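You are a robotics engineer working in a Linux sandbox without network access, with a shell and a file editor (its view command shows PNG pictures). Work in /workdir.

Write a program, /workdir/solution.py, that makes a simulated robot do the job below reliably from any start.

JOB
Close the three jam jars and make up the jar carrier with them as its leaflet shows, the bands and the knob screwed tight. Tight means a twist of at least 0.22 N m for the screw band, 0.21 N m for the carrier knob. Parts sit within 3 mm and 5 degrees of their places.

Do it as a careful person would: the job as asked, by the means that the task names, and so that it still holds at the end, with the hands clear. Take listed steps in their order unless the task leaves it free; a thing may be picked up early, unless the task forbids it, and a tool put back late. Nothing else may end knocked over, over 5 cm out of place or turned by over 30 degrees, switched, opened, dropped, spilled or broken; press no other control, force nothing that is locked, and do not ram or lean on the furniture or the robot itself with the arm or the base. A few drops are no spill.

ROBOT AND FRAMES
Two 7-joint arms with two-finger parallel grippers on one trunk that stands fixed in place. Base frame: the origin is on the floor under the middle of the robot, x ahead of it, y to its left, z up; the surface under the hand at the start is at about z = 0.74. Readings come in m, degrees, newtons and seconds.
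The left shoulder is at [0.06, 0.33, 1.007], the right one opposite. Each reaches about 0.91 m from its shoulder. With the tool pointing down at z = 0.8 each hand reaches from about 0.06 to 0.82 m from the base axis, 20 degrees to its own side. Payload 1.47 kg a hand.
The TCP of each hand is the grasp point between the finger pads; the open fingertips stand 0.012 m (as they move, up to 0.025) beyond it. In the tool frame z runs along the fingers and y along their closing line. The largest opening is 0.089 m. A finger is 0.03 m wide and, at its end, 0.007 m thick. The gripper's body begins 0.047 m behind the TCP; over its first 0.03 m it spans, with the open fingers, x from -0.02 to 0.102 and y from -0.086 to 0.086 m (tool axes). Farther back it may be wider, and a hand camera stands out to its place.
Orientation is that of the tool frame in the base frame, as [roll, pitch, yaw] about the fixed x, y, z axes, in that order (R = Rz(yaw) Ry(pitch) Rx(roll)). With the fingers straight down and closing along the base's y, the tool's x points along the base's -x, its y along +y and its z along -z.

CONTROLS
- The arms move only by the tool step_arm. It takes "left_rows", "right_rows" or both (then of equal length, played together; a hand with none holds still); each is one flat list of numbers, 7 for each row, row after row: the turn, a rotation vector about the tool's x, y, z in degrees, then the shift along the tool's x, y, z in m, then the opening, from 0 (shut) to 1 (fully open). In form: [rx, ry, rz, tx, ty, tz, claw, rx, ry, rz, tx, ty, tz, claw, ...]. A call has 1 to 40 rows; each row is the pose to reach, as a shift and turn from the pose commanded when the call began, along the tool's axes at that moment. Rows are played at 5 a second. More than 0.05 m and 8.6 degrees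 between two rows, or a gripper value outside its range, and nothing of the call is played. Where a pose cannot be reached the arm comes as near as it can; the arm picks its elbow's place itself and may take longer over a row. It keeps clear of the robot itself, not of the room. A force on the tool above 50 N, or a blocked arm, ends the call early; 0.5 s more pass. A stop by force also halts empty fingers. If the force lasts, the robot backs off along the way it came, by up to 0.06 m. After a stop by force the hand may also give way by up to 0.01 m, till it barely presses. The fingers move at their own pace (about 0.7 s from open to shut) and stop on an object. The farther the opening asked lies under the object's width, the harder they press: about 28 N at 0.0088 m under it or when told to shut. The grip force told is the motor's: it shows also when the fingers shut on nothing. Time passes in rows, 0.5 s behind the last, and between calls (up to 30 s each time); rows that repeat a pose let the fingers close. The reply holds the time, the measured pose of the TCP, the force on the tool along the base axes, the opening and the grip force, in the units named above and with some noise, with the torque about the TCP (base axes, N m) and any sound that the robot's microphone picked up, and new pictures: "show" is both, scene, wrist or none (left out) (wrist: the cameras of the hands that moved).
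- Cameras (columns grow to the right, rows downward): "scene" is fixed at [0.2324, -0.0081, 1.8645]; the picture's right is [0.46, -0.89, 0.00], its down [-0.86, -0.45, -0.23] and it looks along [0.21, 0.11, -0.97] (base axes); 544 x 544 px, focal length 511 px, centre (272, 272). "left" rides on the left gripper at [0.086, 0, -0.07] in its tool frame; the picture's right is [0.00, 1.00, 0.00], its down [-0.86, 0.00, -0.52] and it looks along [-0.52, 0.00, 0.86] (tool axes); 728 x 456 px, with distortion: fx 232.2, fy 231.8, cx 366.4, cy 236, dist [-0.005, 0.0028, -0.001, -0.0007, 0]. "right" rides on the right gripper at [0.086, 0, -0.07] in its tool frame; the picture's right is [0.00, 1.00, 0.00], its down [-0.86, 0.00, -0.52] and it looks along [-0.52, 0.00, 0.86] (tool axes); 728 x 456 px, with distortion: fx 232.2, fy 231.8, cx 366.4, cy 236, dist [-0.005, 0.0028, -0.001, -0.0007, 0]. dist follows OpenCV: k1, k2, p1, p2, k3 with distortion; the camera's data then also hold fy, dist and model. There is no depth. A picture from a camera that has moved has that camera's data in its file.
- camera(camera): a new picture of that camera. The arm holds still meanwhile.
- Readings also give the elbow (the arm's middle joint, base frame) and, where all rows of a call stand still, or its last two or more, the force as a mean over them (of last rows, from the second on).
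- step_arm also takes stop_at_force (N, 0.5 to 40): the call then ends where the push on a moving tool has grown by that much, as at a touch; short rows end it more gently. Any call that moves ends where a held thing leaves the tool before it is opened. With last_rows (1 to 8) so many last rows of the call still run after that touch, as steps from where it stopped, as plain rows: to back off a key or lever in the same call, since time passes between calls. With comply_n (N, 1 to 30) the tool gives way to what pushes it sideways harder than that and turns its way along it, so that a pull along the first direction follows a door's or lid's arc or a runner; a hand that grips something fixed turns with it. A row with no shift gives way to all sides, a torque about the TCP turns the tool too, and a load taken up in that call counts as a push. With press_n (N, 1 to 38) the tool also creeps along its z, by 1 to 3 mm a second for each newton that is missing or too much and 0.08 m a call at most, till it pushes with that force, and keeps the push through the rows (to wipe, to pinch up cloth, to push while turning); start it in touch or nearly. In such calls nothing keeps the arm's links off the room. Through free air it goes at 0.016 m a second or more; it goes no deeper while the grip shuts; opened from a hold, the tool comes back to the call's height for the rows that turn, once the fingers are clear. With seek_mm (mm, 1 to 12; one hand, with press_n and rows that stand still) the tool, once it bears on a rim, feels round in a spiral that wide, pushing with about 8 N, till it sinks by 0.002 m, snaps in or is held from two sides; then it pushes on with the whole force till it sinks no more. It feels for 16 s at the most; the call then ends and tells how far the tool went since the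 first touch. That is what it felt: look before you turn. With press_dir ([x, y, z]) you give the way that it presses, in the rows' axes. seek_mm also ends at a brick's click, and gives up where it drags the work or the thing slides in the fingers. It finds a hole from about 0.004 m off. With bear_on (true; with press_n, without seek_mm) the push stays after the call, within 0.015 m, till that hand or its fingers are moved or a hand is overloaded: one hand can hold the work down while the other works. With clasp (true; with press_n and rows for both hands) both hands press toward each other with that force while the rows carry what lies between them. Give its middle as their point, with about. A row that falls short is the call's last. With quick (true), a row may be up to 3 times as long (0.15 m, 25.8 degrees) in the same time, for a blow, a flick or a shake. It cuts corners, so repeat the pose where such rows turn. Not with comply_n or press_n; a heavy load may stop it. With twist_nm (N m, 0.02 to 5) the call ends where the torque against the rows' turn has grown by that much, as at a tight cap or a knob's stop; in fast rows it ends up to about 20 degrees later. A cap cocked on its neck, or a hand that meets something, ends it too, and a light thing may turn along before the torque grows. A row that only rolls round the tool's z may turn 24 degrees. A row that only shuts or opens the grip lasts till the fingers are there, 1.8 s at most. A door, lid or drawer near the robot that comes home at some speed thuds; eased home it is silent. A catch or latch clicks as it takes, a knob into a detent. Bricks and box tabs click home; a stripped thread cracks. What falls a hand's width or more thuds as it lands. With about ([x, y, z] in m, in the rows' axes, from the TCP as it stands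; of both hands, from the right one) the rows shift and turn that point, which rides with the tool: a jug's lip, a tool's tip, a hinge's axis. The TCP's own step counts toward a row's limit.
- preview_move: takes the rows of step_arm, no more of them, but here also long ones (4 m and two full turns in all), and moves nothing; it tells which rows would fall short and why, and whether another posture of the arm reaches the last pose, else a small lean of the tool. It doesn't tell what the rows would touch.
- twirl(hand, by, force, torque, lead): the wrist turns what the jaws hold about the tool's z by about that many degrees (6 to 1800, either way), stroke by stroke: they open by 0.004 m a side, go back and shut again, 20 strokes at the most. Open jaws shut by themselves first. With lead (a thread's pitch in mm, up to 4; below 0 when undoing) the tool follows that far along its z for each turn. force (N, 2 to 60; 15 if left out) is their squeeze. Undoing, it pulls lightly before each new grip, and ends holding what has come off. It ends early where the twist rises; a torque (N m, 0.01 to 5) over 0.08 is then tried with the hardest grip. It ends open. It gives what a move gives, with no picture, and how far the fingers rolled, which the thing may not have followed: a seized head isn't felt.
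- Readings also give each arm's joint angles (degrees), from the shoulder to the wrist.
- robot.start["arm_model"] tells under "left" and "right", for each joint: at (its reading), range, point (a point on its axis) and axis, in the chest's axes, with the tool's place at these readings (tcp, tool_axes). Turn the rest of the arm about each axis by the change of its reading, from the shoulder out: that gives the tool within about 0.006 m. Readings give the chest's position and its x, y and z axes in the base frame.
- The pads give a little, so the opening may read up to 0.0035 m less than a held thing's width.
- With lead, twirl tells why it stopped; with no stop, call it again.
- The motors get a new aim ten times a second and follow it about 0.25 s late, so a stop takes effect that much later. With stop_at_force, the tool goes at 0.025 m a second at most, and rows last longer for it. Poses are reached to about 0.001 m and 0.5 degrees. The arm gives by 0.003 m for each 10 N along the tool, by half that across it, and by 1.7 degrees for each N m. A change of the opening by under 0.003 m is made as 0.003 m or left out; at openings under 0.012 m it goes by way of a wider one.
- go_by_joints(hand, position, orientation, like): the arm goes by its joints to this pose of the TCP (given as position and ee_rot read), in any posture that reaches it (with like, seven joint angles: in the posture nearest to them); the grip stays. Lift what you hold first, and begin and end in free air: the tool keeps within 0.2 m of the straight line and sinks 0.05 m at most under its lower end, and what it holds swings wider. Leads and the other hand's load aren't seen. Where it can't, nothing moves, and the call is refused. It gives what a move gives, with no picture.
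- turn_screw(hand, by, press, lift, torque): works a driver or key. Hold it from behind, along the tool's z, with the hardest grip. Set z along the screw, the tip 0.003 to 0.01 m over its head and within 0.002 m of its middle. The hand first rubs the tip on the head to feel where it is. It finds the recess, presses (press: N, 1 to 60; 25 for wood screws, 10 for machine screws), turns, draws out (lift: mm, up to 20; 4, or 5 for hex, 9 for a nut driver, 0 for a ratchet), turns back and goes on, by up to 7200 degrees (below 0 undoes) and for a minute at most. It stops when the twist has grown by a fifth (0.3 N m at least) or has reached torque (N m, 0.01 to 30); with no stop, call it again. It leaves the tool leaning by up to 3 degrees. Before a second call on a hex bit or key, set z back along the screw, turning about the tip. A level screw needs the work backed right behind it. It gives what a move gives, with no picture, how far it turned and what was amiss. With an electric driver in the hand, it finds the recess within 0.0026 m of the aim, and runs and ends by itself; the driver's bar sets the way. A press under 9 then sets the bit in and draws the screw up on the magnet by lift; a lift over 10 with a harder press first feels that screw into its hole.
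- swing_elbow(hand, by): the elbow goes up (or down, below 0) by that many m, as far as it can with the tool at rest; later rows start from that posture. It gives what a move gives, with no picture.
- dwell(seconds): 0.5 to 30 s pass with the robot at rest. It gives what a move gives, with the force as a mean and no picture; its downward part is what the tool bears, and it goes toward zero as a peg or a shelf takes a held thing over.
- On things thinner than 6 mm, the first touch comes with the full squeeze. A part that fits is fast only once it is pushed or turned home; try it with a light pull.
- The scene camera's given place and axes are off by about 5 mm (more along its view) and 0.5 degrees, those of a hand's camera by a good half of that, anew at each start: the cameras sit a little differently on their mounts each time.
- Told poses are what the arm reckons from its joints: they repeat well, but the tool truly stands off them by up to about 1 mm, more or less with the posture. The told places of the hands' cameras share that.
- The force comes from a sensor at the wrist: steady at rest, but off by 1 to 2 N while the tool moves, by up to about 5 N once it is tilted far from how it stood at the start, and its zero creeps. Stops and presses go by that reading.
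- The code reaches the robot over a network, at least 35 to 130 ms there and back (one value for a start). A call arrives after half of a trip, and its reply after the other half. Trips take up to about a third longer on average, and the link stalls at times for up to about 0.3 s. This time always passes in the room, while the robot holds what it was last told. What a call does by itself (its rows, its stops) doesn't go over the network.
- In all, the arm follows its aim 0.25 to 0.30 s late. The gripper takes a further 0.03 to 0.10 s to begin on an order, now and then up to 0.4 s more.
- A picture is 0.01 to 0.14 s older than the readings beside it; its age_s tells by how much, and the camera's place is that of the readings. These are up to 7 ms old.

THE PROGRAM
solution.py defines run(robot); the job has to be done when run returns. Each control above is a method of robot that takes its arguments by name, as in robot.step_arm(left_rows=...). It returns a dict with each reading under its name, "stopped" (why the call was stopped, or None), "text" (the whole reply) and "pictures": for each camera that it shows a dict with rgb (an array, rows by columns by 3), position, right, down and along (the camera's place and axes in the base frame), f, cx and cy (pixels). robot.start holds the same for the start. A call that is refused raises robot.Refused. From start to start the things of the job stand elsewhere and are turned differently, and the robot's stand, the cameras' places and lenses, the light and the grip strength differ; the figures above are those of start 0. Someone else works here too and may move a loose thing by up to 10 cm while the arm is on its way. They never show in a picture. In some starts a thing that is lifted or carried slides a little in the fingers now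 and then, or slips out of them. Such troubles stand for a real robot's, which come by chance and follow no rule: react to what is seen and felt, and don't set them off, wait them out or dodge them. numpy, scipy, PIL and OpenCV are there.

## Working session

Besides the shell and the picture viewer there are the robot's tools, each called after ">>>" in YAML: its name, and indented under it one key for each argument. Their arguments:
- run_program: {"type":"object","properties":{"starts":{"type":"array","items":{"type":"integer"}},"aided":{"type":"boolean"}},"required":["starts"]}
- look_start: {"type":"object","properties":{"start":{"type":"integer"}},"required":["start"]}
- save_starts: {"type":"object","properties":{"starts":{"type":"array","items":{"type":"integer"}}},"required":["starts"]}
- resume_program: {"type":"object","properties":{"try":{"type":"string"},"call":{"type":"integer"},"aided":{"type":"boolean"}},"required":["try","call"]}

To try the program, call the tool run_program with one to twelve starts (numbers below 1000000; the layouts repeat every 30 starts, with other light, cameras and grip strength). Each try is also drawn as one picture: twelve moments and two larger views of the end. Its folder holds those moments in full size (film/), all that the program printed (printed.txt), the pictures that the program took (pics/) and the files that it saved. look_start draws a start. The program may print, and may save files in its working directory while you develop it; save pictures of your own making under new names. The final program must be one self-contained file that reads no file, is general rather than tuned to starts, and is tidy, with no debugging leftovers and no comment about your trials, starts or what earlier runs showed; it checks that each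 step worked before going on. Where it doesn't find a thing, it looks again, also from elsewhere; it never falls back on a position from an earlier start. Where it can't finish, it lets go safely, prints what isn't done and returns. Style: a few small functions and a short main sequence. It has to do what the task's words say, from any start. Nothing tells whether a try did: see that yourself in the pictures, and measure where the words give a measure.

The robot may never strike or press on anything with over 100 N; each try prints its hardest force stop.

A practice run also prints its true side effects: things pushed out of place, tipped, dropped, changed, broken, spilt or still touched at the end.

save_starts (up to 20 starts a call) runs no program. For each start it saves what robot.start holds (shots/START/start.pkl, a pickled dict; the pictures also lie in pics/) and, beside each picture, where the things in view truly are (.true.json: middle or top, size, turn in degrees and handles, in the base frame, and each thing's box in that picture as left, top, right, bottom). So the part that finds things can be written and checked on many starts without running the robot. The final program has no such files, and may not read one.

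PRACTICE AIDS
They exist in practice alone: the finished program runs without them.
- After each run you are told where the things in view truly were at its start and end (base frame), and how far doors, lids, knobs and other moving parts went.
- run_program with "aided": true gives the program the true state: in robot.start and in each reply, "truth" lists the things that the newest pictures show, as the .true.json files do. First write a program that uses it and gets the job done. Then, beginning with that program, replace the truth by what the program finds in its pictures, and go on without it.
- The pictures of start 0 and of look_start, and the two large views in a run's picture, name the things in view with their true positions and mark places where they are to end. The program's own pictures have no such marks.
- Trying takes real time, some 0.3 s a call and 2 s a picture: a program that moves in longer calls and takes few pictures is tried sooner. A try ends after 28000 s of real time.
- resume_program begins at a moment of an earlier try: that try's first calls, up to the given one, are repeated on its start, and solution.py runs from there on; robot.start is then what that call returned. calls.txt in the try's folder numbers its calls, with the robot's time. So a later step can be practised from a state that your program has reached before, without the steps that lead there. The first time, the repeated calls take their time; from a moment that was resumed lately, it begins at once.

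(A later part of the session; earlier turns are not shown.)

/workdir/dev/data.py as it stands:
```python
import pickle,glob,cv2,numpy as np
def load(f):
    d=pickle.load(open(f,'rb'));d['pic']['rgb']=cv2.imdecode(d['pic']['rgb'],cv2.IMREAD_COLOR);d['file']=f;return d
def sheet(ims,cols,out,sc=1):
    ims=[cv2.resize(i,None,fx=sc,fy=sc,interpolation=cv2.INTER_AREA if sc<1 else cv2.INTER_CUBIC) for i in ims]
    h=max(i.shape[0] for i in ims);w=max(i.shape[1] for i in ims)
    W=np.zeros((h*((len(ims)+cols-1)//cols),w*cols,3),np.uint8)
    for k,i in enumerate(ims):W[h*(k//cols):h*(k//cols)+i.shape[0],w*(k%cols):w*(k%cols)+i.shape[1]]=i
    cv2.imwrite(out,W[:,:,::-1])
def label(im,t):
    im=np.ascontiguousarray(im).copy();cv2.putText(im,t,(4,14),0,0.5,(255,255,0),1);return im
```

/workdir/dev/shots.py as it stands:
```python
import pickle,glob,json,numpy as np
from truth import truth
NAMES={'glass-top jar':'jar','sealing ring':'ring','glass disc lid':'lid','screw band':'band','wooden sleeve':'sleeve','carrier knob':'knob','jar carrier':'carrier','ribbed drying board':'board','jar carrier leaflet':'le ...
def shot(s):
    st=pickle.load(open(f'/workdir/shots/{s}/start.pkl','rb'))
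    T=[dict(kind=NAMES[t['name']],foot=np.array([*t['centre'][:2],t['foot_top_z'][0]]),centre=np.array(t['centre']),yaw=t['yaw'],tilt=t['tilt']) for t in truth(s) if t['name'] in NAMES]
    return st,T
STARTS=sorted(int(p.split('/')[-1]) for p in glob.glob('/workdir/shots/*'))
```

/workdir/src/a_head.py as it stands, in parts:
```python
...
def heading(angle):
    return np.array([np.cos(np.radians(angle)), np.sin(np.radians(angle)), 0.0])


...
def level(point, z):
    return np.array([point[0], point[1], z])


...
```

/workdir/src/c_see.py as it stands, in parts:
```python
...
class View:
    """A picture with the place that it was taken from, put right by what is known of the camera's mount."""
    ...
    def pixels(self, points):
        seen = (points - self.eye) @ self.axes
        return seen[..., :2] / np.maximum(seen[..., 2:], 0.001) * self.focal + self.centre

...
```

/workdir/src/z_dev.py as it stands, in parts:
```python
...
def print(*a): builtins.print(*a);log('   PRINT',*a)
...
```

View /workdir/t.png

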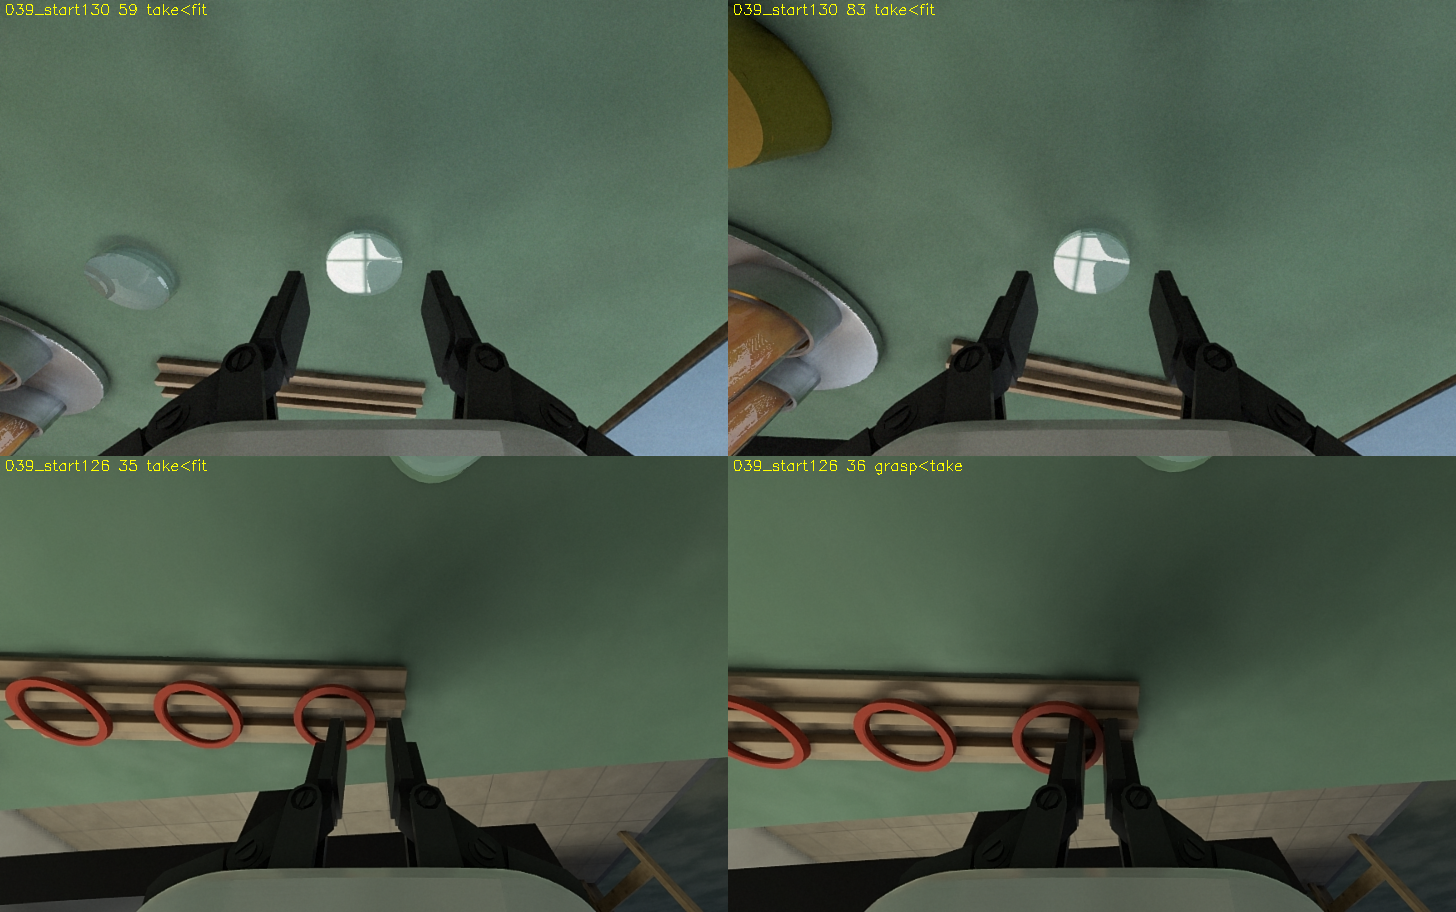

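```bash
cd /workdir && cat runs/02[5-9]*/log.txt runs/030*/log.txt runs/03[89]*/log.txt 2>/dev/null | grep PRINT | sort | uniq -c | sort -rn | head -24; ls -la exp | head -50; grep -l -i 'ring' exp/*.py old/*.py 2>/dev/null | head -30; cat exp/setup.py
```

```text
     44    PRINT The carrier is made up; the bands and the knob are tight.
     21    PRINT Looking again: the ring slipped out of the fingers
     15    PRINT Looking again: no ring is within reach
      9    PRINT Looking again: the lid is no longer where it stood
      7    PRINT Looking again: the band is no longer where it stood
      6    PRINT Looking again: the jar is no longer where it stood
      6    PRINT Looking again: the band does not sit in its place
      4    PRINT Looking again: the jar lies askew in the fingers
      3    PRINT Not finished: no ring is within reach
      3    PRINT Not finished: it found no way there; nothing moved
      3    PRINT Looking again: the seat of the ring does not show
      3    PRINT Looking again: the fingers missed the closed jar
      3    PRINT Looking again: the closed jar slipped out of the fingers
      2    PRINT Not finished: the band does not sit in its place
      2    PRINT Looking again: the ring is no longer where it stood
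      2    PRINT Looking again: the ring does not sit in its place
      2    PRINT Looking again: the ring does not go onto its seat
      2    PRINT Looking again: the lid does not go onto its seat
      2    PRINT Looking again: the fingers missed the ring
      1    PRINT table 0.12 3 [ 0.504 -0.031  0.74 ] 0
      1    PRINT table 0.08 6 [ 0.507 -0.03   0.74 ] 0
      1    PRINT table 0.08 3 [ 0.503 -0.031  0.74 ] 0
      1    PRINT table 0.08 15 [ 0.518 -0.029  0.74 ] 0
      1    PRINT table 0.08 10 [ 0.511 -0.03   0.74 ] 0
total 32
drwxr-xr-x  2 agent agent 4096 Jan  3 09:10 .
drwxr-xr-x 10 agent agent 4096 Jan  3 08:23 ..
-rw-r--r--  1 agent agent  650 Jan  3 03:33 drop1.py
-rw-r--r--  1 agent agent 1141 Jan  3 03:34 drop2.py
-rw-r--r--  1 agent agent 2374 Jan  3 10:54 r1.py
-rw-r--r--  1 agent agent 1872 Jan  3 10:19 setup.py
-rw-r--r--  1 agent agent  882 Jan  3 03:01 table1.py
-rw-r--r--  1 agent agent 1129 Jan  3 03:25 table2.py
exp/r1.py
exp/setup.py
old/solution_aided.py
def setup(job):
    for h in job.hands: h.park()
    job.robot.camera(camera='scene');T=LAST['T']
    c=[t for t in T if t['kind']=='carrier'][0]
    car=Thing('carrier',level(c['foot'],TABLE),c['yaw']+30)
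    Z={'jar':0.748,'ring':0.822,'lid':0.826,'band':0.817}
    for k,p in enumerate(pockets(car)):
        st=[Thing(n,level(t['foot'],z)) for n,z in Z.items() for t in T if t['kind']==n and apart(t['foot'],p)<0.004 and abs(t['foot'][2]-z)<0.004 and min(t['tilt'],180-t['tilt'])<4]
        if any(t.kind=='band' for t in st): st=[Thing('closed jar',level(st[0].foot,0.748))];done=list(Z)
        else: done=list(Z)[:1+list(Z).index(st[-1].kind)] if st else []
        job.stacks[k]=st
        for n in done: job.wanted[n]-=1
    job.survey()
    job.carrier.yaw=car.yaw;job.carrier.foot=car.foot
    job.calibrate()
    print('setup',job.wanted)

def again(job,kind,at):
    job.rescue(kind)
    if job.missing(kind): return print('NOT RESCUED')
    parts=[t for t in job.loose if t.kind==kind]
    new=[t for t in parts if not any(apart(t.foot,p)<0.01 for p in LAST['old'])]
    keep=job.loose;job.loose=[t for t in keep if t.kind!=kind]+new[:1]
    plan=job.plan(kind,at,[],kind=='ring');job.loose=keep
    job.take(plan);job.set_down(plan.hand,job.free_spots([plan.hand])[0][0]);print('took it')
def stage(job,kind,at,tilt=0,roll=0,turn=None):
    plan=job.plan(kind,level(at,TABLE+0.16),[],kind=='ring')
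    job.take(plan);h=plan.hand;LAST['old']=[t.foot for t in job.loose]
    turn=job.turn_at(h,level(at,TABLE+0.16),[]) if turn is None else turn
    with suppress(Trouble):
        job.carry(h,at,turn)
        if tilt or roll: h.move(h.position,tool_frame(turn,tilt)@turned([roll,0,0]))
    h.let_go(kind);h.grip(h.opening+0.006);h.move(h.position+0.05*UP)
    job.survey()
    job.insist(again,job,kind,level(at,TABLE+0.16))
    return not job.missing(kind)
```

```bash
cd /workdir && ls runs | head -40 | tr '\n' ' '; ls *.md notes* 2>/dev/null; for r in runs/00[1-6]*; do echo $r; grep -i -m6 ring $r/printed.txt | cut -c1-200; done
```

```text
002_start1 003_start0 004_start0 005_start0 006_start0 007_start0 008_start0 009_start4 010_start4 011_start4 012_start0 013_start0 014_start0 015_start0 016_start31 016_start33 016_start34 016_start35 016_start36 016_start37 019_start35 020_start31 020_start34 020_start36 020_start38 020_start39 020_start40 021_start41 021_start42 021_start43 021_start44 021_start45 021_start46 021_start47 021_start48 021_start49 021_start60 022_start41 023_start41 024_start41 runs/002_start1
runs/003_start0
runs/004_start0
   T sealing ring [0.486, -0.15, 0.756] yaw -74.0 tilt 0 [0.754, 0.758] [0.049, 0.049, 0.004]
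   T sealing ring [0.508, -0.229, 0.756] yaw -74.0 tilt 0 [0.754, 0.758] [0.049, 0.049, 0.004]
   T sealing ring [0.53, -0.308, 0.756] yaw -74.0 tilt 0 [0.754, 0.758] [0.049, 0.049, 0.004]
   T sealing ring [0.486, -0.15, 0.756] yaw -74.0 tilt 0 [0.754, 0.758] [0.049, 0.049, 0.004]
   T sealing ring [0.508, -0.229, 0.756] yaw -74.0 tilt 0 [0.754, 0.758] [0.049, 0.049, 0.004]
   T sealing ring [0.53, -0.308, 0.756] yaw -74.0 tilt 0 [0.754, 0.758] [0.049, 0.049, 0.004]
runs/005_start0
    T {'name': 'sealing ring', 'centre': [0.486, -0.15, 0.756], 'size': [0.049, 0.049, 0.004], 'yaw': -73.0, 'tilt': 0, 'foot_top_z': [0.754, 0.758]}
    T {'name': 'sealing ring', 'centre': [0.486, -0.15, 0.756], 'size': [0.049, 0.049, 0.004], 'yaw': -72.0, 'tilt': 0, 'foot_top_z': [0.754, 0.758]}
    T {'name': 'sealing ring', 'centre': [0.486, -0.151, 0.756], 'size': [0.049, 0.049, 0.004], 'yaw': -72.0, 'tilt': 0, 'foot_top_z': [0.754, 0.758]}
    T {'name': 'sealing ring', 'centre': [0.486, -0.151, 0.756], 'size': [0.049, 0.049, 0.004], 'yaw': -72.0, 'tilt': 0, 'foot_top_z': [0.754, 0.758]}
    T {'name': 'sealing ring', 'centre': [0.486, -0.151, 0.756], 'size': [0.049, 0.049, 0.004], 'yaw': -72.0, 'tilt': 0, 'foot_top_z': [0.754, 0.758]}
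    T {'name': 'sealing ring', 'centre': [0.507, -0.229, 0.756], 'size': [0.049, 0.049, 0.004], 'yaw': -74.0, 'tilt': 0, 'foot_top_z': [0.754, 0.758]}
runs/006_start0
    T {'name': 'sealing ring', 'centre': [0.485, -0.15, 0.756], 'size': [0.049, 0.049, 0.004], 'yaw': -75.0, 'tilt': 0, 'foot_top_z': [0.754, 0.758]}
    T {'name': 'sealing ring', 'centre': [0.485, -0.15, 0.767], 'size': [0.049, 0.049, 0.004], 'yaw': -75.0, 'tilt': 0, 'foot_top_z': [0.765, 0.769]}
    T {'name': 'sealing ring', 'centre': [0.485, -0.15, 0.767], 'size': [0.049, 0.049, 0.004], 'yaw': -75.0, 'tilt': 0, 'foot_top_z': [0.765, 0.769]}
    T {'name': 'sealing ring', 'centre': [0.486, -0.15, 0.756], 'size': [0.049, 0.049, 0.004], 'yaw': -75.0, 'tilt': 0, 'foot_top_z': [0.754, 0.758]}
    T {'name': 'sealing ring', 'centre': [0.485, -0.15, 0.756], 'size': [0.049, 0.049, 0.004], 'yaw': -75.0, 'tilt': 0, 'foot_top_z': [0.754, 0.758]}
    T {'name': 'sealing ring', 'centre': [0.485, -0.15, 0.766], 'size': [0.049, 0.049, 0.004], 'yaw': -75.0, 'tilt': 0, 'foot_top_z': [0.764, 0.768]}grep: runs/002_start1/printed.txt: No such file or directory
```

```bash
cd /workdir && grep -v -E "^ +T " runs/005_start0/printed.txt | cut -c1-170 | head -30; echo; grep -v -E "^ +T " runs/006_start0/printed.txt | cut -c1-170 | head -24
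```

```text
78.7 r go [ 0.486 -0.15   0.85 ] -> [0.4861, -0.1498, 0.85] [-179.8, 0.0, 106.0] F [-0.4, 0.3, 0.1] T [-0.06, -0.08, 0.0] w 0.06 0.0 q7 -87.8  
79.8 r go [ 0.486 -0.15   0.79 ] -> [0.486, -0.1509, 0.7898] [-179.9, 0.0, 106.2] F [0.1, 0.1, 0.4] T [-0.02, 0.01, 0.0] w 0.06 0.1 q7 -92.6  
81.7 r go [ 0.486 -0.15   0.76 ] -> [0.4861, -0.1503, 0.7667] [-179.9, 0.0, 106.2] F [-0.3, 0.2, -0.1] T [-0.04, -0.05, 0.0] w 0.06 0.1 q7 -95.4 stopped in row 1 (right h
board top 0.7459546007695126
82.9 r go [ 0.4861 -0.1503  0.7687] -> [0.4857, -0.1504, 0.7685] [-179.9, 0.0, 106.2] F [0.0, 0.1, -0.1] T [-0.03, -0.01, 0.0] w 0.06 0.1 q7 -95.2  
84.5 r go [ 0.4861 -0.1503  0.7687] -> [0.4861, -0.1503, 0.7697] [179.9, 0.0, 106.2] F [0.1, 0.0, 2.8] T [-0.04, -0.01, 0.0] w 0.0464 0.8 q7 -95.1  
85.9 r go [ 0.4861 -0.1503  0.7727] -> [0.4865, -0.1501, 0.7726] [-179.9, 0.0, 106.2] F [0.3, 0.1, 0.0] T [-0.02, 0.03, 0.0] w 0.046 0.3 q7 -94.8  
87.4 r go [ 0.4861 -0.1503  0.7767] -> [0.4863, -0.1505, 0.7771] [-179.9, 0.0, 106.2] F [0.1, 0.3, -0.1] T [-0.04, 0.01, 0.0] w 0.046 0.1 q7 -94.4  
88.9 r go [ 0.4861 -0.1503  0.7867] -> [0.4861, -0.1504, 0.7863] [-179.9, 0.0, 106.2] F [-0.2, 0.3, 0.0] T [-0.05, -0.03, -0.01] w 0.046 0.0 q7 -93.5  
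90.3 r go [ 0.4861 -0.1503  0.81  ] -> [0.4862, -0.1504, 0.8099] [-179.9, 0.0, 106.2] F [-0.1, 0.1, -0.1] T [-0.01, -0.02, -0.01] w 0.046 0.0 q7 -91.4  
92.0 r go [ 0.4861 -0.1503  0.773 ] -> [0.4873, -0.1491, 0.7811] [-179.7, -0.2, 106.2] F [-5.1, -0.7, 16.8] T [-0.17, 0.3, -0.01] w 0.0477 4.0 q7 -93.9  
94.2 r go [ 0.4861 -0.1503  0.773 ] -> [0.4872, -0.1494, 0.7817] [-179.4, -0.1, 106.2] F [-0.1, 0.2, 0.2] T [-0.02, -0.02, 0.0] w 0.06 0.0 q7 -93.7  
95.0 r go [ 0.4861 -0.1503  0.8   ] -> [0.4856, -0.15, 0.7993] [-180.0, 0.2, 106.2] F [-0.3, 0.1, -0.2] T [0.0, -0.03, 0.0] w 0.06 0.1 q7 -91.4  
96.3 r go [ 0.508 -0.229  0.8  ] -> [0.5074, -0.2291, 0.8006] [-180.0, 0.1, 106.2] F [0.0, 0.3, 0.2] T [-0.02, -0.01, 0.0] w 0.06 0.1 q7 -102.1  
97.5 r go [ 0.508 -0.229  0.772] -> [0.5075, -0.2295, 0.7724] [-180.0, 0.2, 106.1] F [0.0, 0.3, 0.1] T [-0.05, -0.01, 0.0] w 0.06 0.1 q7 -104.4  
99.2 r go [ 0.508 -0.229  0.772] -> [0.5075, -0.2294, 0.7724] [-180.0, 0.2, 106.1] F [-0.3, 0.2, 0.5] T [-0.03, -0.03, -0.01] w 0.0405 1.1 q7 -104.4  
101.5 r go [ 0.508 -0.229  0.8  ] -> [0.5072, -0.229, 0.8] [-180.0, 0.2, 106.1] F [-0.5, 0.2, 0.0] T [-0.03, -0.07, 0.0] w 0.0401 0.1 q7 -101.7  
103.0 r go [ 0.508 -0.229  0.773] -> [0.509, -0.2289, 0.7821] [-179.7, 0.0, 106.0] F [-6.3, -1.0, 19.5] T [-0.11, 0.46, 0.0] w 0.042 5.1 q7 -104.4  
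105.3 r go [ 0.508 -0.229  0.773] -> [0.5092, -0.2293, 0.7826] [-179.7, 0.0, 106.0] F [0.0, 0.3, 0.0] T [-0.04, -0.01, 0.0] w 0.06 0.0 q7 -104.2  
106.2 r go [ 0.508 -0.229  0.8  ] -> [0.5069, -0.2287, 0.8003] [179.9, -0.1, 106.0] F [-0.2, 0.3, 0.1] T [-0.04, -0.03, 0.0] w 0.06 0.0 q7 -102.5  
108.0 r go [ 0.5513 -0.3019  0.8   ] -> [0.5508, -0.3016, 0.8004] [179.9, 0.0, 106.1] F [0.0, 0.2, 0.3] T [-0.03, -0.01, 0.0] w 0.0163 0.1 q7 -114.1  
109.1 r go [ 0.5513 -0.3019  0.7745] -> [0.5526, -0.3015, 0.7794] [179.8, -0.1, 106.2] F [-1.3, 1.4, 9.6] T [-0.04, 0.14, -0.01] w 0.0163 0.2 q7 -115.7  
111.0 r go [ 0.5513 -0.3019  0.7745] -> [0.5512, -0.3023, 0.7794] [179.9, -0.1, 106.1] F [-3.5, 0.6, 10.9] T [-0.1, 0.19, -0.01] w 0.0108 27.3 q7 -115.8  
112.5 r go [ 0.5513 -0.3019  0.81  ] -> [0.5506, -0.3027, 0.8103] [180.0, 0.1, 106.1] F [-0.2, 0.4, -0.2] T [-0.06, -0.03, 0.0] w 0.0108 27.9 q7 -112.9  

78.7 r go [ 0.486 -0.15   0.85 ] -> [0.4861, -0.1498, 0.85] [-179.8, 0.0, 106.0] F [-0.4, 0.3, 0.1] T [-0.06, -0.08, 0.0] w 0.06 0.0 q7 -87.8  
80.0 r go [ 0.486 -0.15   0.79 ] -> [0.4858, -0.151, 0.79] [-179.9, 0.0, 106.2] F [-0.1, 0.2, 0.4] T [-0.02, -0.02, 0.0] w 0.06 0.0 q7 -92.6  
81.2 r go [ 0.486  -0.15    0.7735] -> [0.486, -0.1505, 0.7735] [-179.9, 0.0, 106.2] F [0.1, 0.0, 0.2] T [0.0, 0.0, 0.0] w 0.06 0.1 q7 -95.0  
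83.2 r go [ 0.486  -0.15    0.7735] -> [0.486, -0.1504, 0.7738] [-179.9, 0.0, 106.2] F [0.2, 0.3, 0.6] T [0.0, -0.04, -0.01] w 0.0352 1.5 q7 -95.0  
84.3 r go [ 0.486 -0.15   0.785] -> [0.4856, -0.1501, 0.7846] [-179.9, 0.0, 106.2] F [-0.1, 0.1, -0.2] T [-0.01, -0.01, 0.0] w 0.0352 1.6 q7 -93.9  
89.2 r go [ 0.486 -0.15   0.785] -> [0.4858, -0.1502, 0.7846] [-179.9, 0.0, 106.2] F [-0.2, 0.2, -0.2] T [-0.02, -0.03, 0.0] w 0.0352 0.2 q7 -93.9  
90.4 r go [ 0.486 -0.15   0.776] -> [0.4861, -0.1502, 0.7759] [-179.9, 0.0, 106.2] F [-0.4, 0.2, 0.1] T [-0.03, -0.07, 0.0] w 0.0352 0.9 q7 -94.7  
92.0 r go [ 0.486 -0.15   0.776] -> [0.4861, -0.1502, 0.7759] [-179.9, 0.0, 106.2] F [-0.4, 0.2, 0.2] T [-0.02, -0.07, 0.01] w 0.06 0.0 q7 -94.7  
93.2 r go [ 0.486 -0.15   0.79 ] -> [0.4862, -0.1504, 0.7898] [-179.9, 0.0, 106.2] F [0.0, 0.2, 0.1] T [-0.02, -0.02, 0.0] w 0.06 0.1 q7 -93.4  
94.5 r go [ 0.486  -0.15    0.7735] -> [0.4857, -0.1504, 0.7735] [-179.9, 0.0, 106.2] F [-0.1, 0.3, 0.2] T [-0.04, -0.02, 0.0] w 0.06 0.1 q7 -94.7  
96.7 r go [ 0.486  -0.15    0.7735] -> [0.4859, -0.15, 0.7746] [-179.9, -0.1, 106.1] F [-0.8, -0.2, 2.8] T [0.0, 0.03, 0.02] w 0.03 18.3 q7 -94.6  
97.7 r go [ 0.486 -0.15   0.785] -> [0.4852, -0.1506, 0.7843] [-180.0, -0.2, 106.2] F [-0.1, 0.0, -0.9] T [0.08, 0.0, 0.0] w 0.03 18.2 q7 -93.8  
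102.6 r go [ 0.486 -0.15   0.785] -> [0.4854, -0.1504, 0.7843] [-180.0, -0.2, 106.2] F [-0.2, 0.0, -1.0] T [0.08, -0.02, 0.0] w 0.03 18.3 q7 -93.8  
103.8 r go [ 0.486 -0.15   0.776] -> [0.4857, -0.1505, 0.7756] [-180.0, -0.2, 106.2] F [-0.4, 0.1, -1.1] T [0.07, -0.03, -0.01] w 0.03 18.4 q7 -94.6  
105.4 r go [ 0.486 -0.15   0.776] -> [0.4856, -0.1505, 0.7755] [179.9, 0.3, 106.2] F [-0.4, 0.3, 0.0] T [-0.04, -0.07, 0.0] w 0.0604 0.1 q7 -93.9  
106.7 r go [ 0.485 -0.15   0.79 ] -> [0.4845, -0.1502, 0.79] [179.9, 0.3, 106.2] F [-0.4, 0.4, 0.2] T [-0.06, -0.06, 0.0] w 0.0604 0.1 q7 -92.4  
107.8 r go [ 0.485  -0.15    0.7735] -> [0.4848, -0.1503, 0.7732] [180.0, 0.3, 106.2] F [-0.2, 0.1, 0.3] T [-0.01, -0.04, 0.0] w 0.0604 0.1 q7 -93.8  
109.8 r go [ 0.485  -0.15    0.7735] -> [0.4847, -0.1503, 0.7735] [179.9, 0.3, 106.2] F [-0.5, 0.1, 1.2] T [0.02, -0.06, 0.0] w 0.03 24.4 q7 -93.8  
110.9 r go [ 0.485 -0.15   0.785] -> [0.4845, -0.1505, 0.7848] [180.0, 0.2, 106.2] F [-0.1, 0.5, -1.0] T [0.0, 0.0, 0.0] w 0.03 24.5 q7 -92.9  
115.8 r go [ 0.485 -0.15   0.785] -> [0.4845, -0.1504, 0.7847] [180.0, 0.2, 106.2] F [-0.1, 0.5, -0.9] T [0.01, -0.01, 0.0] w 0.03 25.1 q7 -92.9  
117.0 r go [ 0.485 -0.15   0.776] -> [0.4845, -0.1502, 0.776] [180.0, 0.2, 106.2] F [-0.3, 0.4, -0.8] T [0.03, -0.02, 0.0] w 0.03 24.8 q7 -93.6  
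118.6 r go [ 0.485 -0.15   0.776] -> [0.4845, -0.1502, 0.7759] [180.0, 0.2, 106.2] F [-0.3, 0.3, 0.1] T [-0.04, -0.05, 0.0] w 0.0604 0.1 q7 -93.6  
119.8 r go [ 0.484 -0.15   0.79 ] -> [0.4836, -0.1508, 0.7898] [180.0, 0.2, 106.2] F [-0.3, 0.3, 0.1] T [-0.03, -0.04, 0.0] w 0.0604 0.0 q7 -92.3  
121.0 r go [ 0.484  -0.15    0.7735] -> [0.4837, -0.1501, 0.7732] [180.0, 0.2, 106.2] F [-0.2, 0.5, 0.3] T [-0.07, -0.03, 0.0] w 0.0604 0.1 q7 -93.5  
```

```bash
cd /workdir && for r in 007 008; do echo == $r; cat runs/${r}_start0/printed.txt | sed -E "s/'size': \[[^]]*\], //; s/T \[[^]]*\] //; s/'name': //; s/go \[[^]]*\] ->//" | cut -c1-130 | head -44; done
```

```text
== 007
154.3 r  [0.5476, 0.0459, 0.9494] [-179.8, 0.0, -59.8] F [0.1, 0.2, 0.5] w 0.0887 0.1 q7 84.9  
156.4 r  [0.3347, 0.0837, 0.9493] [179.8, -0.1, 0.2] F [0.1, 0.4, -0.1] w 0.0705 0.0 q7 53.8  
157.8 r  [0.3352, 0.084, 0.9494] [179.8, 0.0, -30.2] F [0.2, 0.1, 0.1] w 0.0709 0.0 q7 83.8  
159.8 r  [0.3356, 0.0837, 0.7633] [179.8, 0.0, -30.0] F [-0.1, 0.3, 0.2] w 0.0709 0.2 q7 72.2  
161.8 r  [0.3356, 0.0839, 0.7638] [179.9, 0.0, -30.0] F [0.1, 1.3, 1.4] w 0.0481 27.5 q7 72.1  
    T glass disc lid [0.336, 0.083, 0.746] 23.0 0 [0.74, 0.752]
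163.5 r  [0.335, 0.0834, 0.9392] [179.7, 0.0, -30.0] F [0.2, 0.1, -0.3] w 0.0481 28.1 q7 82.9  
165.2 r  [0.5321, 0.0368, 0.9399] [-179.7, 0.2, -59.9] F [-0.6, 0.0, -0.4] w 0.0481 27.9 q7 85.7  
166.6 r  [0.5322, 0.0366, 0.8661] [-179.9, 0.1, -60.0] F [0.1, 0.3, -0.2] w 0.0481 28.4 q7 83.0  
    T glass-top jar [0.532, 0.036, 0.79] 69.0 0 [0.748, 0.832]
    T glass disc lid [0.532, 0.036, 0.848] -7.0 0 [0.842, 0.854]
168.4 r  [0.5325, 0.0372, 0.85] [-179.9, 0.1, -60.0] F [0.3, 0.0, 0.8] w 0.0481 27.9 q7 82.6 stopped in row 1 (right hand): the fo
    T glass-top jar [0.533, 0.036, 0.79] 69.0 0 [0.748, 0.832]
    T sealing ring [0.533, 0.037, 0.824] -149.0 0 [0.822, 0.826]
    T glass disc lid [0.532, 0.037, 0.832] -7.0 0 [0.826, 0.838]
170.2 r  [0.5328, 0.0365, 0.8499] [-179.9, 0.1, -60.0] F [0.0, 0.5, -0.1] w 0.0652 0.1 q7 82.5  
    T glass-top jar [0.533, 0.036, 0.79] 69.0 0 [0.748, 0.832]
    T sealing ring [0.533, 0.037, 0.824] -149.0 0 [0.822, 0.826]
    T glass disc lid [0.532, 0.037, 0.832] -7.0 0 [0.826, 0.838]
171.5 r  [0.5321, 0.0367, 0.9498] [-179.9, 0.1, -60.0] F [0.0, 0.4, -0.6] w 0.0652 0.1 q7 86.0  
173.4 r  [0.3386, 0.1705, 0.9493] [179.8, -0.1, -30.0] F [0.0, 0.4, -0.6] w 0.0752 0.1 q7 83.0  
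175.4 r  [0.3391, 0.1693, 0.7745] [179.9, -0.1, -30.0] F [-0.1, 0.3, 0.1] w 0.0752 0.0 q7 77.4  
177.2 r  [0.3391, 0.1693, 0.7746] [179.9, -0.1, -30.0] F [-0.2, 0.3, 0.3] w 0.0564 27.9 q7 77.4  
    T screw band [0.339, 0.169, 0.754] -157.0 0 [0.74, 0.767]
178.9 r  [0.3385, 0.1694, 0.9595] [179.8, -0.1, -30.1] F [0.0, 0.2, -0.4] w 0.0564 28.1 q7 83.0  
180.7 r  [0.5316, 0.036, 0.9596] [179.8, -0.1, -59.9] F [-0.5, 0.5, -0.1] w 0.0564 27.6 q7 85.8  
182.0 r  [0.5319, 0.036, 0.8845] [179.8, -0.1, -59.9] F [0.2, 0.4, 0.1] w 0.0564 27.6 q7 84.2  
    T glass-top jar [0.533, 0.036, 0.79] 69.0 0 [0.748, 0.832]
    T screw band [0.532, 0.035, 0.863] 173.0 0 [0.85, 0.877]
184.3 r  [0.5322, 0.0353, 0.8545] [179.8, -0.1, -59.9] F [0.0, 1.2, 0.9] w 0.056 27.6 q7 83.3 stopped in row 2 (right hand): the f
    T glass-top jar [0.532, 0.035, 0.79] 69.0 0 [0.748, 0.832]
    T sealing ring [0.532, 0.034, 0.824] -149.0 0 [0.822, 0.826]
    T glass disc lid [0.532, 0.034, 0.832] -7.0 0 [0.826, 0.838]
    T screw band [0.532, 0.035, 0.834] 174.0 0 [0.82, 0.847]
186.6 r  [0.5321, 0.0355, 0.8547] [-179.9, 0.1, -10.1] F [0.1, -0.1, 0.0] w 0.056 28.2 q7 37.7  
    T glass-top jar [0.532, 0.036, 0.79] 116.0 1 [0.748, 0.833]
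    T screw band [0.532, 0.035, 0.834] -136.0 1 [0.82, 0.848]
188.0 r  [0.5321, 0.0356, 0.8547] [-179.9, 0.0, -10.2] F [0.0, 0.3, 0.3] w 0.0663 0.0 q7 37.7  
188.8 r  [0.5321, 0.0356, 0.8547] [-179.9, 0.0, -10.2] F [-0.1, 0.4, 0.3] w 0.0663 0.1 q7 37.7  
190.2 r  [0.5321, 0.0356, 0.8548] [-179.9, 0.0, -10.2] F [-0.1, 0.3, 0.4] w 0.056 27.4 q7 37.7  
193.4 r  [0.5325, 0.0359, 0.8536] [-179.8, 0.3, -110.1] F [0.0, 0.0, 6.1] w 0.056 27.8 q7 130.6  
    T glass-top jar [0.532, 0.036, 0.79] 110.0 0 [0.748, 0.832]
    T glass disc lid [0.533, 0.035, 0.832] 34.0 0 [0.826, 0.838]
    T screw band [0.532, 0.036, 0.832] 124.0 0 [0.819, 0.846]
== 008
263.8 r  [0.5327, 0.0368, 0.823] [-179.6, 0.4, -110.0] F [0.4, 0.5, 0.2] w 0.0663 0.0 q7 136.6  
264.8 r  [0.5326, 0.0354, 0.8652] [179.9, -0.2, -110.4] F [1.0, 0.3, -0.6] w 0.0663 0.0 q7 138.1  
268.2 r  [0.5322, 0.0367, 0.8431] [-179.9, 0.3, -20.0] F [0.1, 0.5, 0.0] w 0.0663 0.1 q7 54.1  
269.2 r  [0.5317, 0.0369, 0.8421] [-179.9, -0.4, -20.0] F [0.0, 0.3, -0.1] w 0.0663 0.2 q7 54.6  
270.8 r  [0.5319, 0.037, 0.8414] [-179.9, -0.4, -20.0] F [0.2, 0.5, 0.4] w 0.0564 27.7 q7 54.6  
273.2 r  [0.532, 0.0373, 0.8414] [180.0, -0.6, -20.0] F [-7.4, -5.0, 16.4] w 0.0564 27.3 q7 54.8  
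    T glass-top jar [0.532, 0.037, 0.79] -139.0 0 [0.748, 0.832]
    T screw band [0.532, 0.037, 0.827] 145.0 0 [0.814, 0.841]
274.3 r  [0.532, 0.0375, 0.8407] [-179.9, 0.4, -29.7] F [-3.9, -3.2, 13.7] w 0.0564 27.7 q7 63.0  
    T jar carrier [0.5, 0.09, 0.813] -90.0 0 [0.74, 0.887]
    T glass-top jar [0.532, 0.037, 0.79] -146.0 0 [0.748, 0.832]
    T screw band [0.532, 0.037, 0.827] 136.0 0 [0.814, 0.841]
275.4 r  [0.5324, 0.0377, 0.8405] [-179.9, -0.1, -40.1] F [-4.7, -2.6, 14.7] w 0.056 27.0 q7 73.0  
    T jar carrier [0.5, 0.09, 0.813] -90.0 0 [0.74, 0.887]
    T glass-top jar [0.532, 0.037, 0.79] -155.0 0 [0.748, 0.832]
    T screw band [0.532, 0.037, 0.827] 127.0 0 [0.814, 0.841]
276.5 r  [0.5321, 0.0378, 0.8405] [179.9, 0.0, -49.8] F [-5.5, -3.4, 14.3] w 0.056 26.9 q7 82.0  
    T jar carrier [0.5, 0.09, 0.813] -90.0 0 [0.74, 0.887]
    T glass-top jar [0.532, 0.038, 0.79] -164.0 0 [0.748, 0.832]
    T screw band [0.532, 0.038, 0.827] 117.0 0 [0.814, 0.841]
277.7 r  [0.5323, 0.038, 0.8405] [179.9, 0.2, -69.7] F [-6.3, -3.2, 14.6] w 0.056 27.3 q7 100.3  
    T jar carrier [0.5, 0.09, 0.813] -90.0 0 [0.74, 0.887]
    T glass-top jar [0.532, 0.038, 0.79] 176.0 0 [0.748, 0.832]
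    T screw band [0.532, 0.038, 0.828] 97.0 0 [0.814, 0.841]
279.2 r  [0.5321, 0.0378, 0.8403] [-179.8, 0.1, -100.1] F [-5.5, -3.2, 14.8] w 0.056 27.3 q7 128.5  
    T jar carrier [0.5, 0.09, 0.813] -90.0 0 [0.74, 0.887]
    T glass-top jar [0.532, 0.037, 0.79] 146.0 0 [0.748, 0.832]
    T screw band [0.532, 0.038, 0.827] 67.0 0 [0.814, 0.841]
281.3 r  [0.5323, 0.0379, 0.8402] [-179.8, 0.2, -100.2] F [0.5, 0.5, 0.1] w 0.0663 0.1 q7 128.6  
282.2 r  [0.5319, 0.0369, 0.8605] [179.8, -0.1, -100.7] F [0.3, 0.3, 0.0] w 0.0663 0.1 q7 129.5  
285.4 r  [0.5318, 0.0364, 0.8411] [180.0, -0.4, -19.9] F [0.1, 0.4, 0.0] w 0.0663 0.2 q7 54.9  
286.6 r  [0.5321, 0.0365, 0.8423] [-180.0, 0.3, -19.9] F [0.3, 0.4, -0.1] w 0.0663 0.2 q7 54.4  
288.2 r  [0.5322, 0.0365, 0.8425] [-180.0, 0.2, -19.9] F [0.0, 0.4, 0.2] w 0.0568 27.2 q7 54.4  
290.6 r  [0.5349, 0.0364, 0.826] [-179.7, 0.0, -19.9] F [-2.8, -4.8, 15.5] w 0.0568 26.9 q7 54.1  
    T glass-top jar [0.532, 0.037, 0.79] 145.0 0 [0.748, 0.832]
    T screw band [0.532, 0.037, 0.827] 67.0 0 [0.814, 0.841]
291.6 r  [0.5351, 0.0364, 0.8235] [-180.0, -0.2, -30.0] F [-6.3, -7.3, 21.2] w 0.0568 27.3 q7 63.6  
    T jar carrier [0.5, 0.09, 0.813] -90.0 0 [0.74, 0.887]
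    T glass-top jar [0.532, 0.038, 0.79] 136.0 0 [0.748, 0.832]
    T screw band [0.532, 0.038, 0.827] 58.0 0 [0.814, 0.841]
292.7 r  [0.5346, 0.0355, 0.8235] [-180.0, -0.1, -39.5] F [-8.5, -10.0, 25.2] w 0.0568 27.1 q7 72.2  
    T jar carrier [0.5, 0.09, 0.813] -90.0 0 [0.74, 0.887]
    T glass-top jar [0.532, 0.038, 0.79] 127.0 0 [0.748, 0.832]
    T screw band [0.532, 0.038, 0.827] 48.0 0 [0.814, 0.841]
```

```bash
cd /workdir && cat > dev/slides.py <<'E'
import sys,glob,pickle,numpy as np,collections
from scipy.spatial.transform import Rotation
R=collections.defaultdict(list)
for r in sorted(sum((glob.glob('/workdir/runs/'+a) for a in sys.argv[1:]),[])):
    cur=None
    for f in sorted(glob.glob(r+'/d[0-9]*.pkl')):
        d=pickle.load(open(f,'rb'));h=d.get('hold')
        if not h: continue
        k=h['kind'];c=[t for t in d['truth'] if t['kind']==('band' if k=='closed jar' else k)]
        if not c: continue
        t=min(c,key=lambda t:np.linalg.norm(t['centre']-d['position']))
        v=d['frame'].T@(t['centre']-d['position'])*1000
        if d['tag'].startswith(('grasp','turn_band')): cur=[v,v,r[14:],t['tilt']];R[k].append(cur)
        elif cur is not None: cur[1]=v;cur[3]=t['tilt']
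for k,L in R.items():
    D=np.array([c[1]-c[0] for c in L]);big=np.linalg.norm(D,axis=1)>1.9
    print(k,len(L),'slid',big.sum(),' '.join('(%.0f,%.0f)'%(d[0],d[2]) for d in D[big]))
E
python dev/slides.py '02[5-9]*' '030*' '03[89]*'; for r in runs/02[5-9]* runs/030* runs/03[89]*; do n=$(grep -c 'ring slipped' $r/log.txt); [ $n -gt 0 ] && echo -n "${r#runs/}:$n "; done
```

```text
jar 177 slid 23 (22,19) (-1,5) (1,3) (-2,41) (-2,-0) (1,-1) (-2,1) (-2,1) (1,0) (2,0) (5,40) (-0,2) (-2,21) (-5,21) (-0,5) (-0,6) (2,-1) (-2,-0) (-1,6) (-2,-0) (-2,3) (-0,0) (-0,2)
ring 194 slid 0 
lid 153 slid 8 (-0,-2) (-2,71) (-1,-1) (-0,2) (2,1) (-1,2) (0,2) (2,0)
band 142 slid 12 (0,-4) (-1,-5) (-2,1) (-1,-11) (-0,-2) (-0,-5) (0,-2) (-1,1) (0,-3) (1,-2) (-1,-4) (0,1)
closed jar 277 slid 13 (3,18) (-1,-0) (1,0) (-8,10) (2,-1) (-2,0) (2,1) (2,1) (2,-1) (-2,-1) (2,-1) (-2,-1) (2,-1)
sleeve 44 slid 4 (-0,-3) (0,-3) (-0,-2) (1,6)
knob 49 slid 2 (-0,4) (0,3)
027_start60:1 027_start61:1 028_start47:1 028_start48:1 028_start60:3 029_start64:1 029_start66:2 029_start72:1 029_start74:1 030_start72:1 039_start103:2 039_start105:1 039_start106:2 039_start126:3 
```

```bash
cd /workdir/dev && cat lib.py | head -40; cat > v9.py <<'E'
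from lib import *
ims=[]
for r,k in (('039_start126',35),('039_start126',34),('039_start102',35)):
    d=load(f'/workdir/runs/{r}/d{k:03d}.pkl');v=View(d['pic'],d['mount'])
    b=[t for t in d['truth'] if t['kind']=='board'][0];g=min((t for t in d['truth'] if t['kind']=='ring'),key=lambda t:np.linalg.norm(t['centre']-d['position']))
    u,w=heading(b['yaw']),heading(b['yaw']+90);print((g['centre']-b['centre'])@w,(v.eye-g['centre'])@w)
    s=np.arange(-0.05,0.05,0.0002);P=level(g['centre'],0.754)+s[None,:,None]*u+s[:,None,None]*w
    px=v.pixels(P).astype(np.float32);im=cv2.remap(d['pic']['rgb'],px,None,cv2.INTER_CUBIC)
    im=np.clip(im*1.5,0,255).astype(np.uint8)
    for m in range(-45,46,5): cv2.line(im,(0,250+m*5),(20 if m%10 else 40,250+m*5),(255,255,0),1)
    ims.append(im)
sheet(ims,3,'/workdir/t.png',1.0)
E
python v9.py
```

```text
import sys;sys.path.insert(0,'/workdir/dev')
exec(''.join(open(f'/workdir/src/{n}.py').read() for n in('a_head','c_see','c_fit','c_stray','b_hand','d_plan','e_bench','f_job')))
np.set_printoptions(precision=3,suppress=True,linewidth=200)
from data import *
from shots import shot,STARTS
def alld(pat='*'):
    return [load(f) for f in sorted(glob.glob(f'/workdir/runs/{pat}/d*.pkl'))]
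import re
def tagged(pat,rx):
    """(picture, following log line) for the pictures whose following lines match rx"""
    out=[]
    for r in sorted(sum((glob.glob('/workdir/runs/'+a) for a in pat.split()),[])):
        n=None
        for l in open(r+'/log.txt'):
            if l.startswith('   PIC'): n=int(l.split()[1])
            elif n is not None and re.search(rx,l):
                out.append((load(f'{r}/d{n:03d}.pkl'),l));n=None
    return out
def vw(d): return View(d['pic'],d.get('mount',np.zeros(6)))
def near(d,kind,p):
    c=[t for t in d['truth'] if t['kind']==kind]
    return min(c,key=lambda t:np.linalg.norm(t['foot']-p)) if c else None
0.00038007242160801886 0.08948402130106017
0.00038007242160801886 0.08984264674333861
-0.000540311878408614 0.08358847217294538
```

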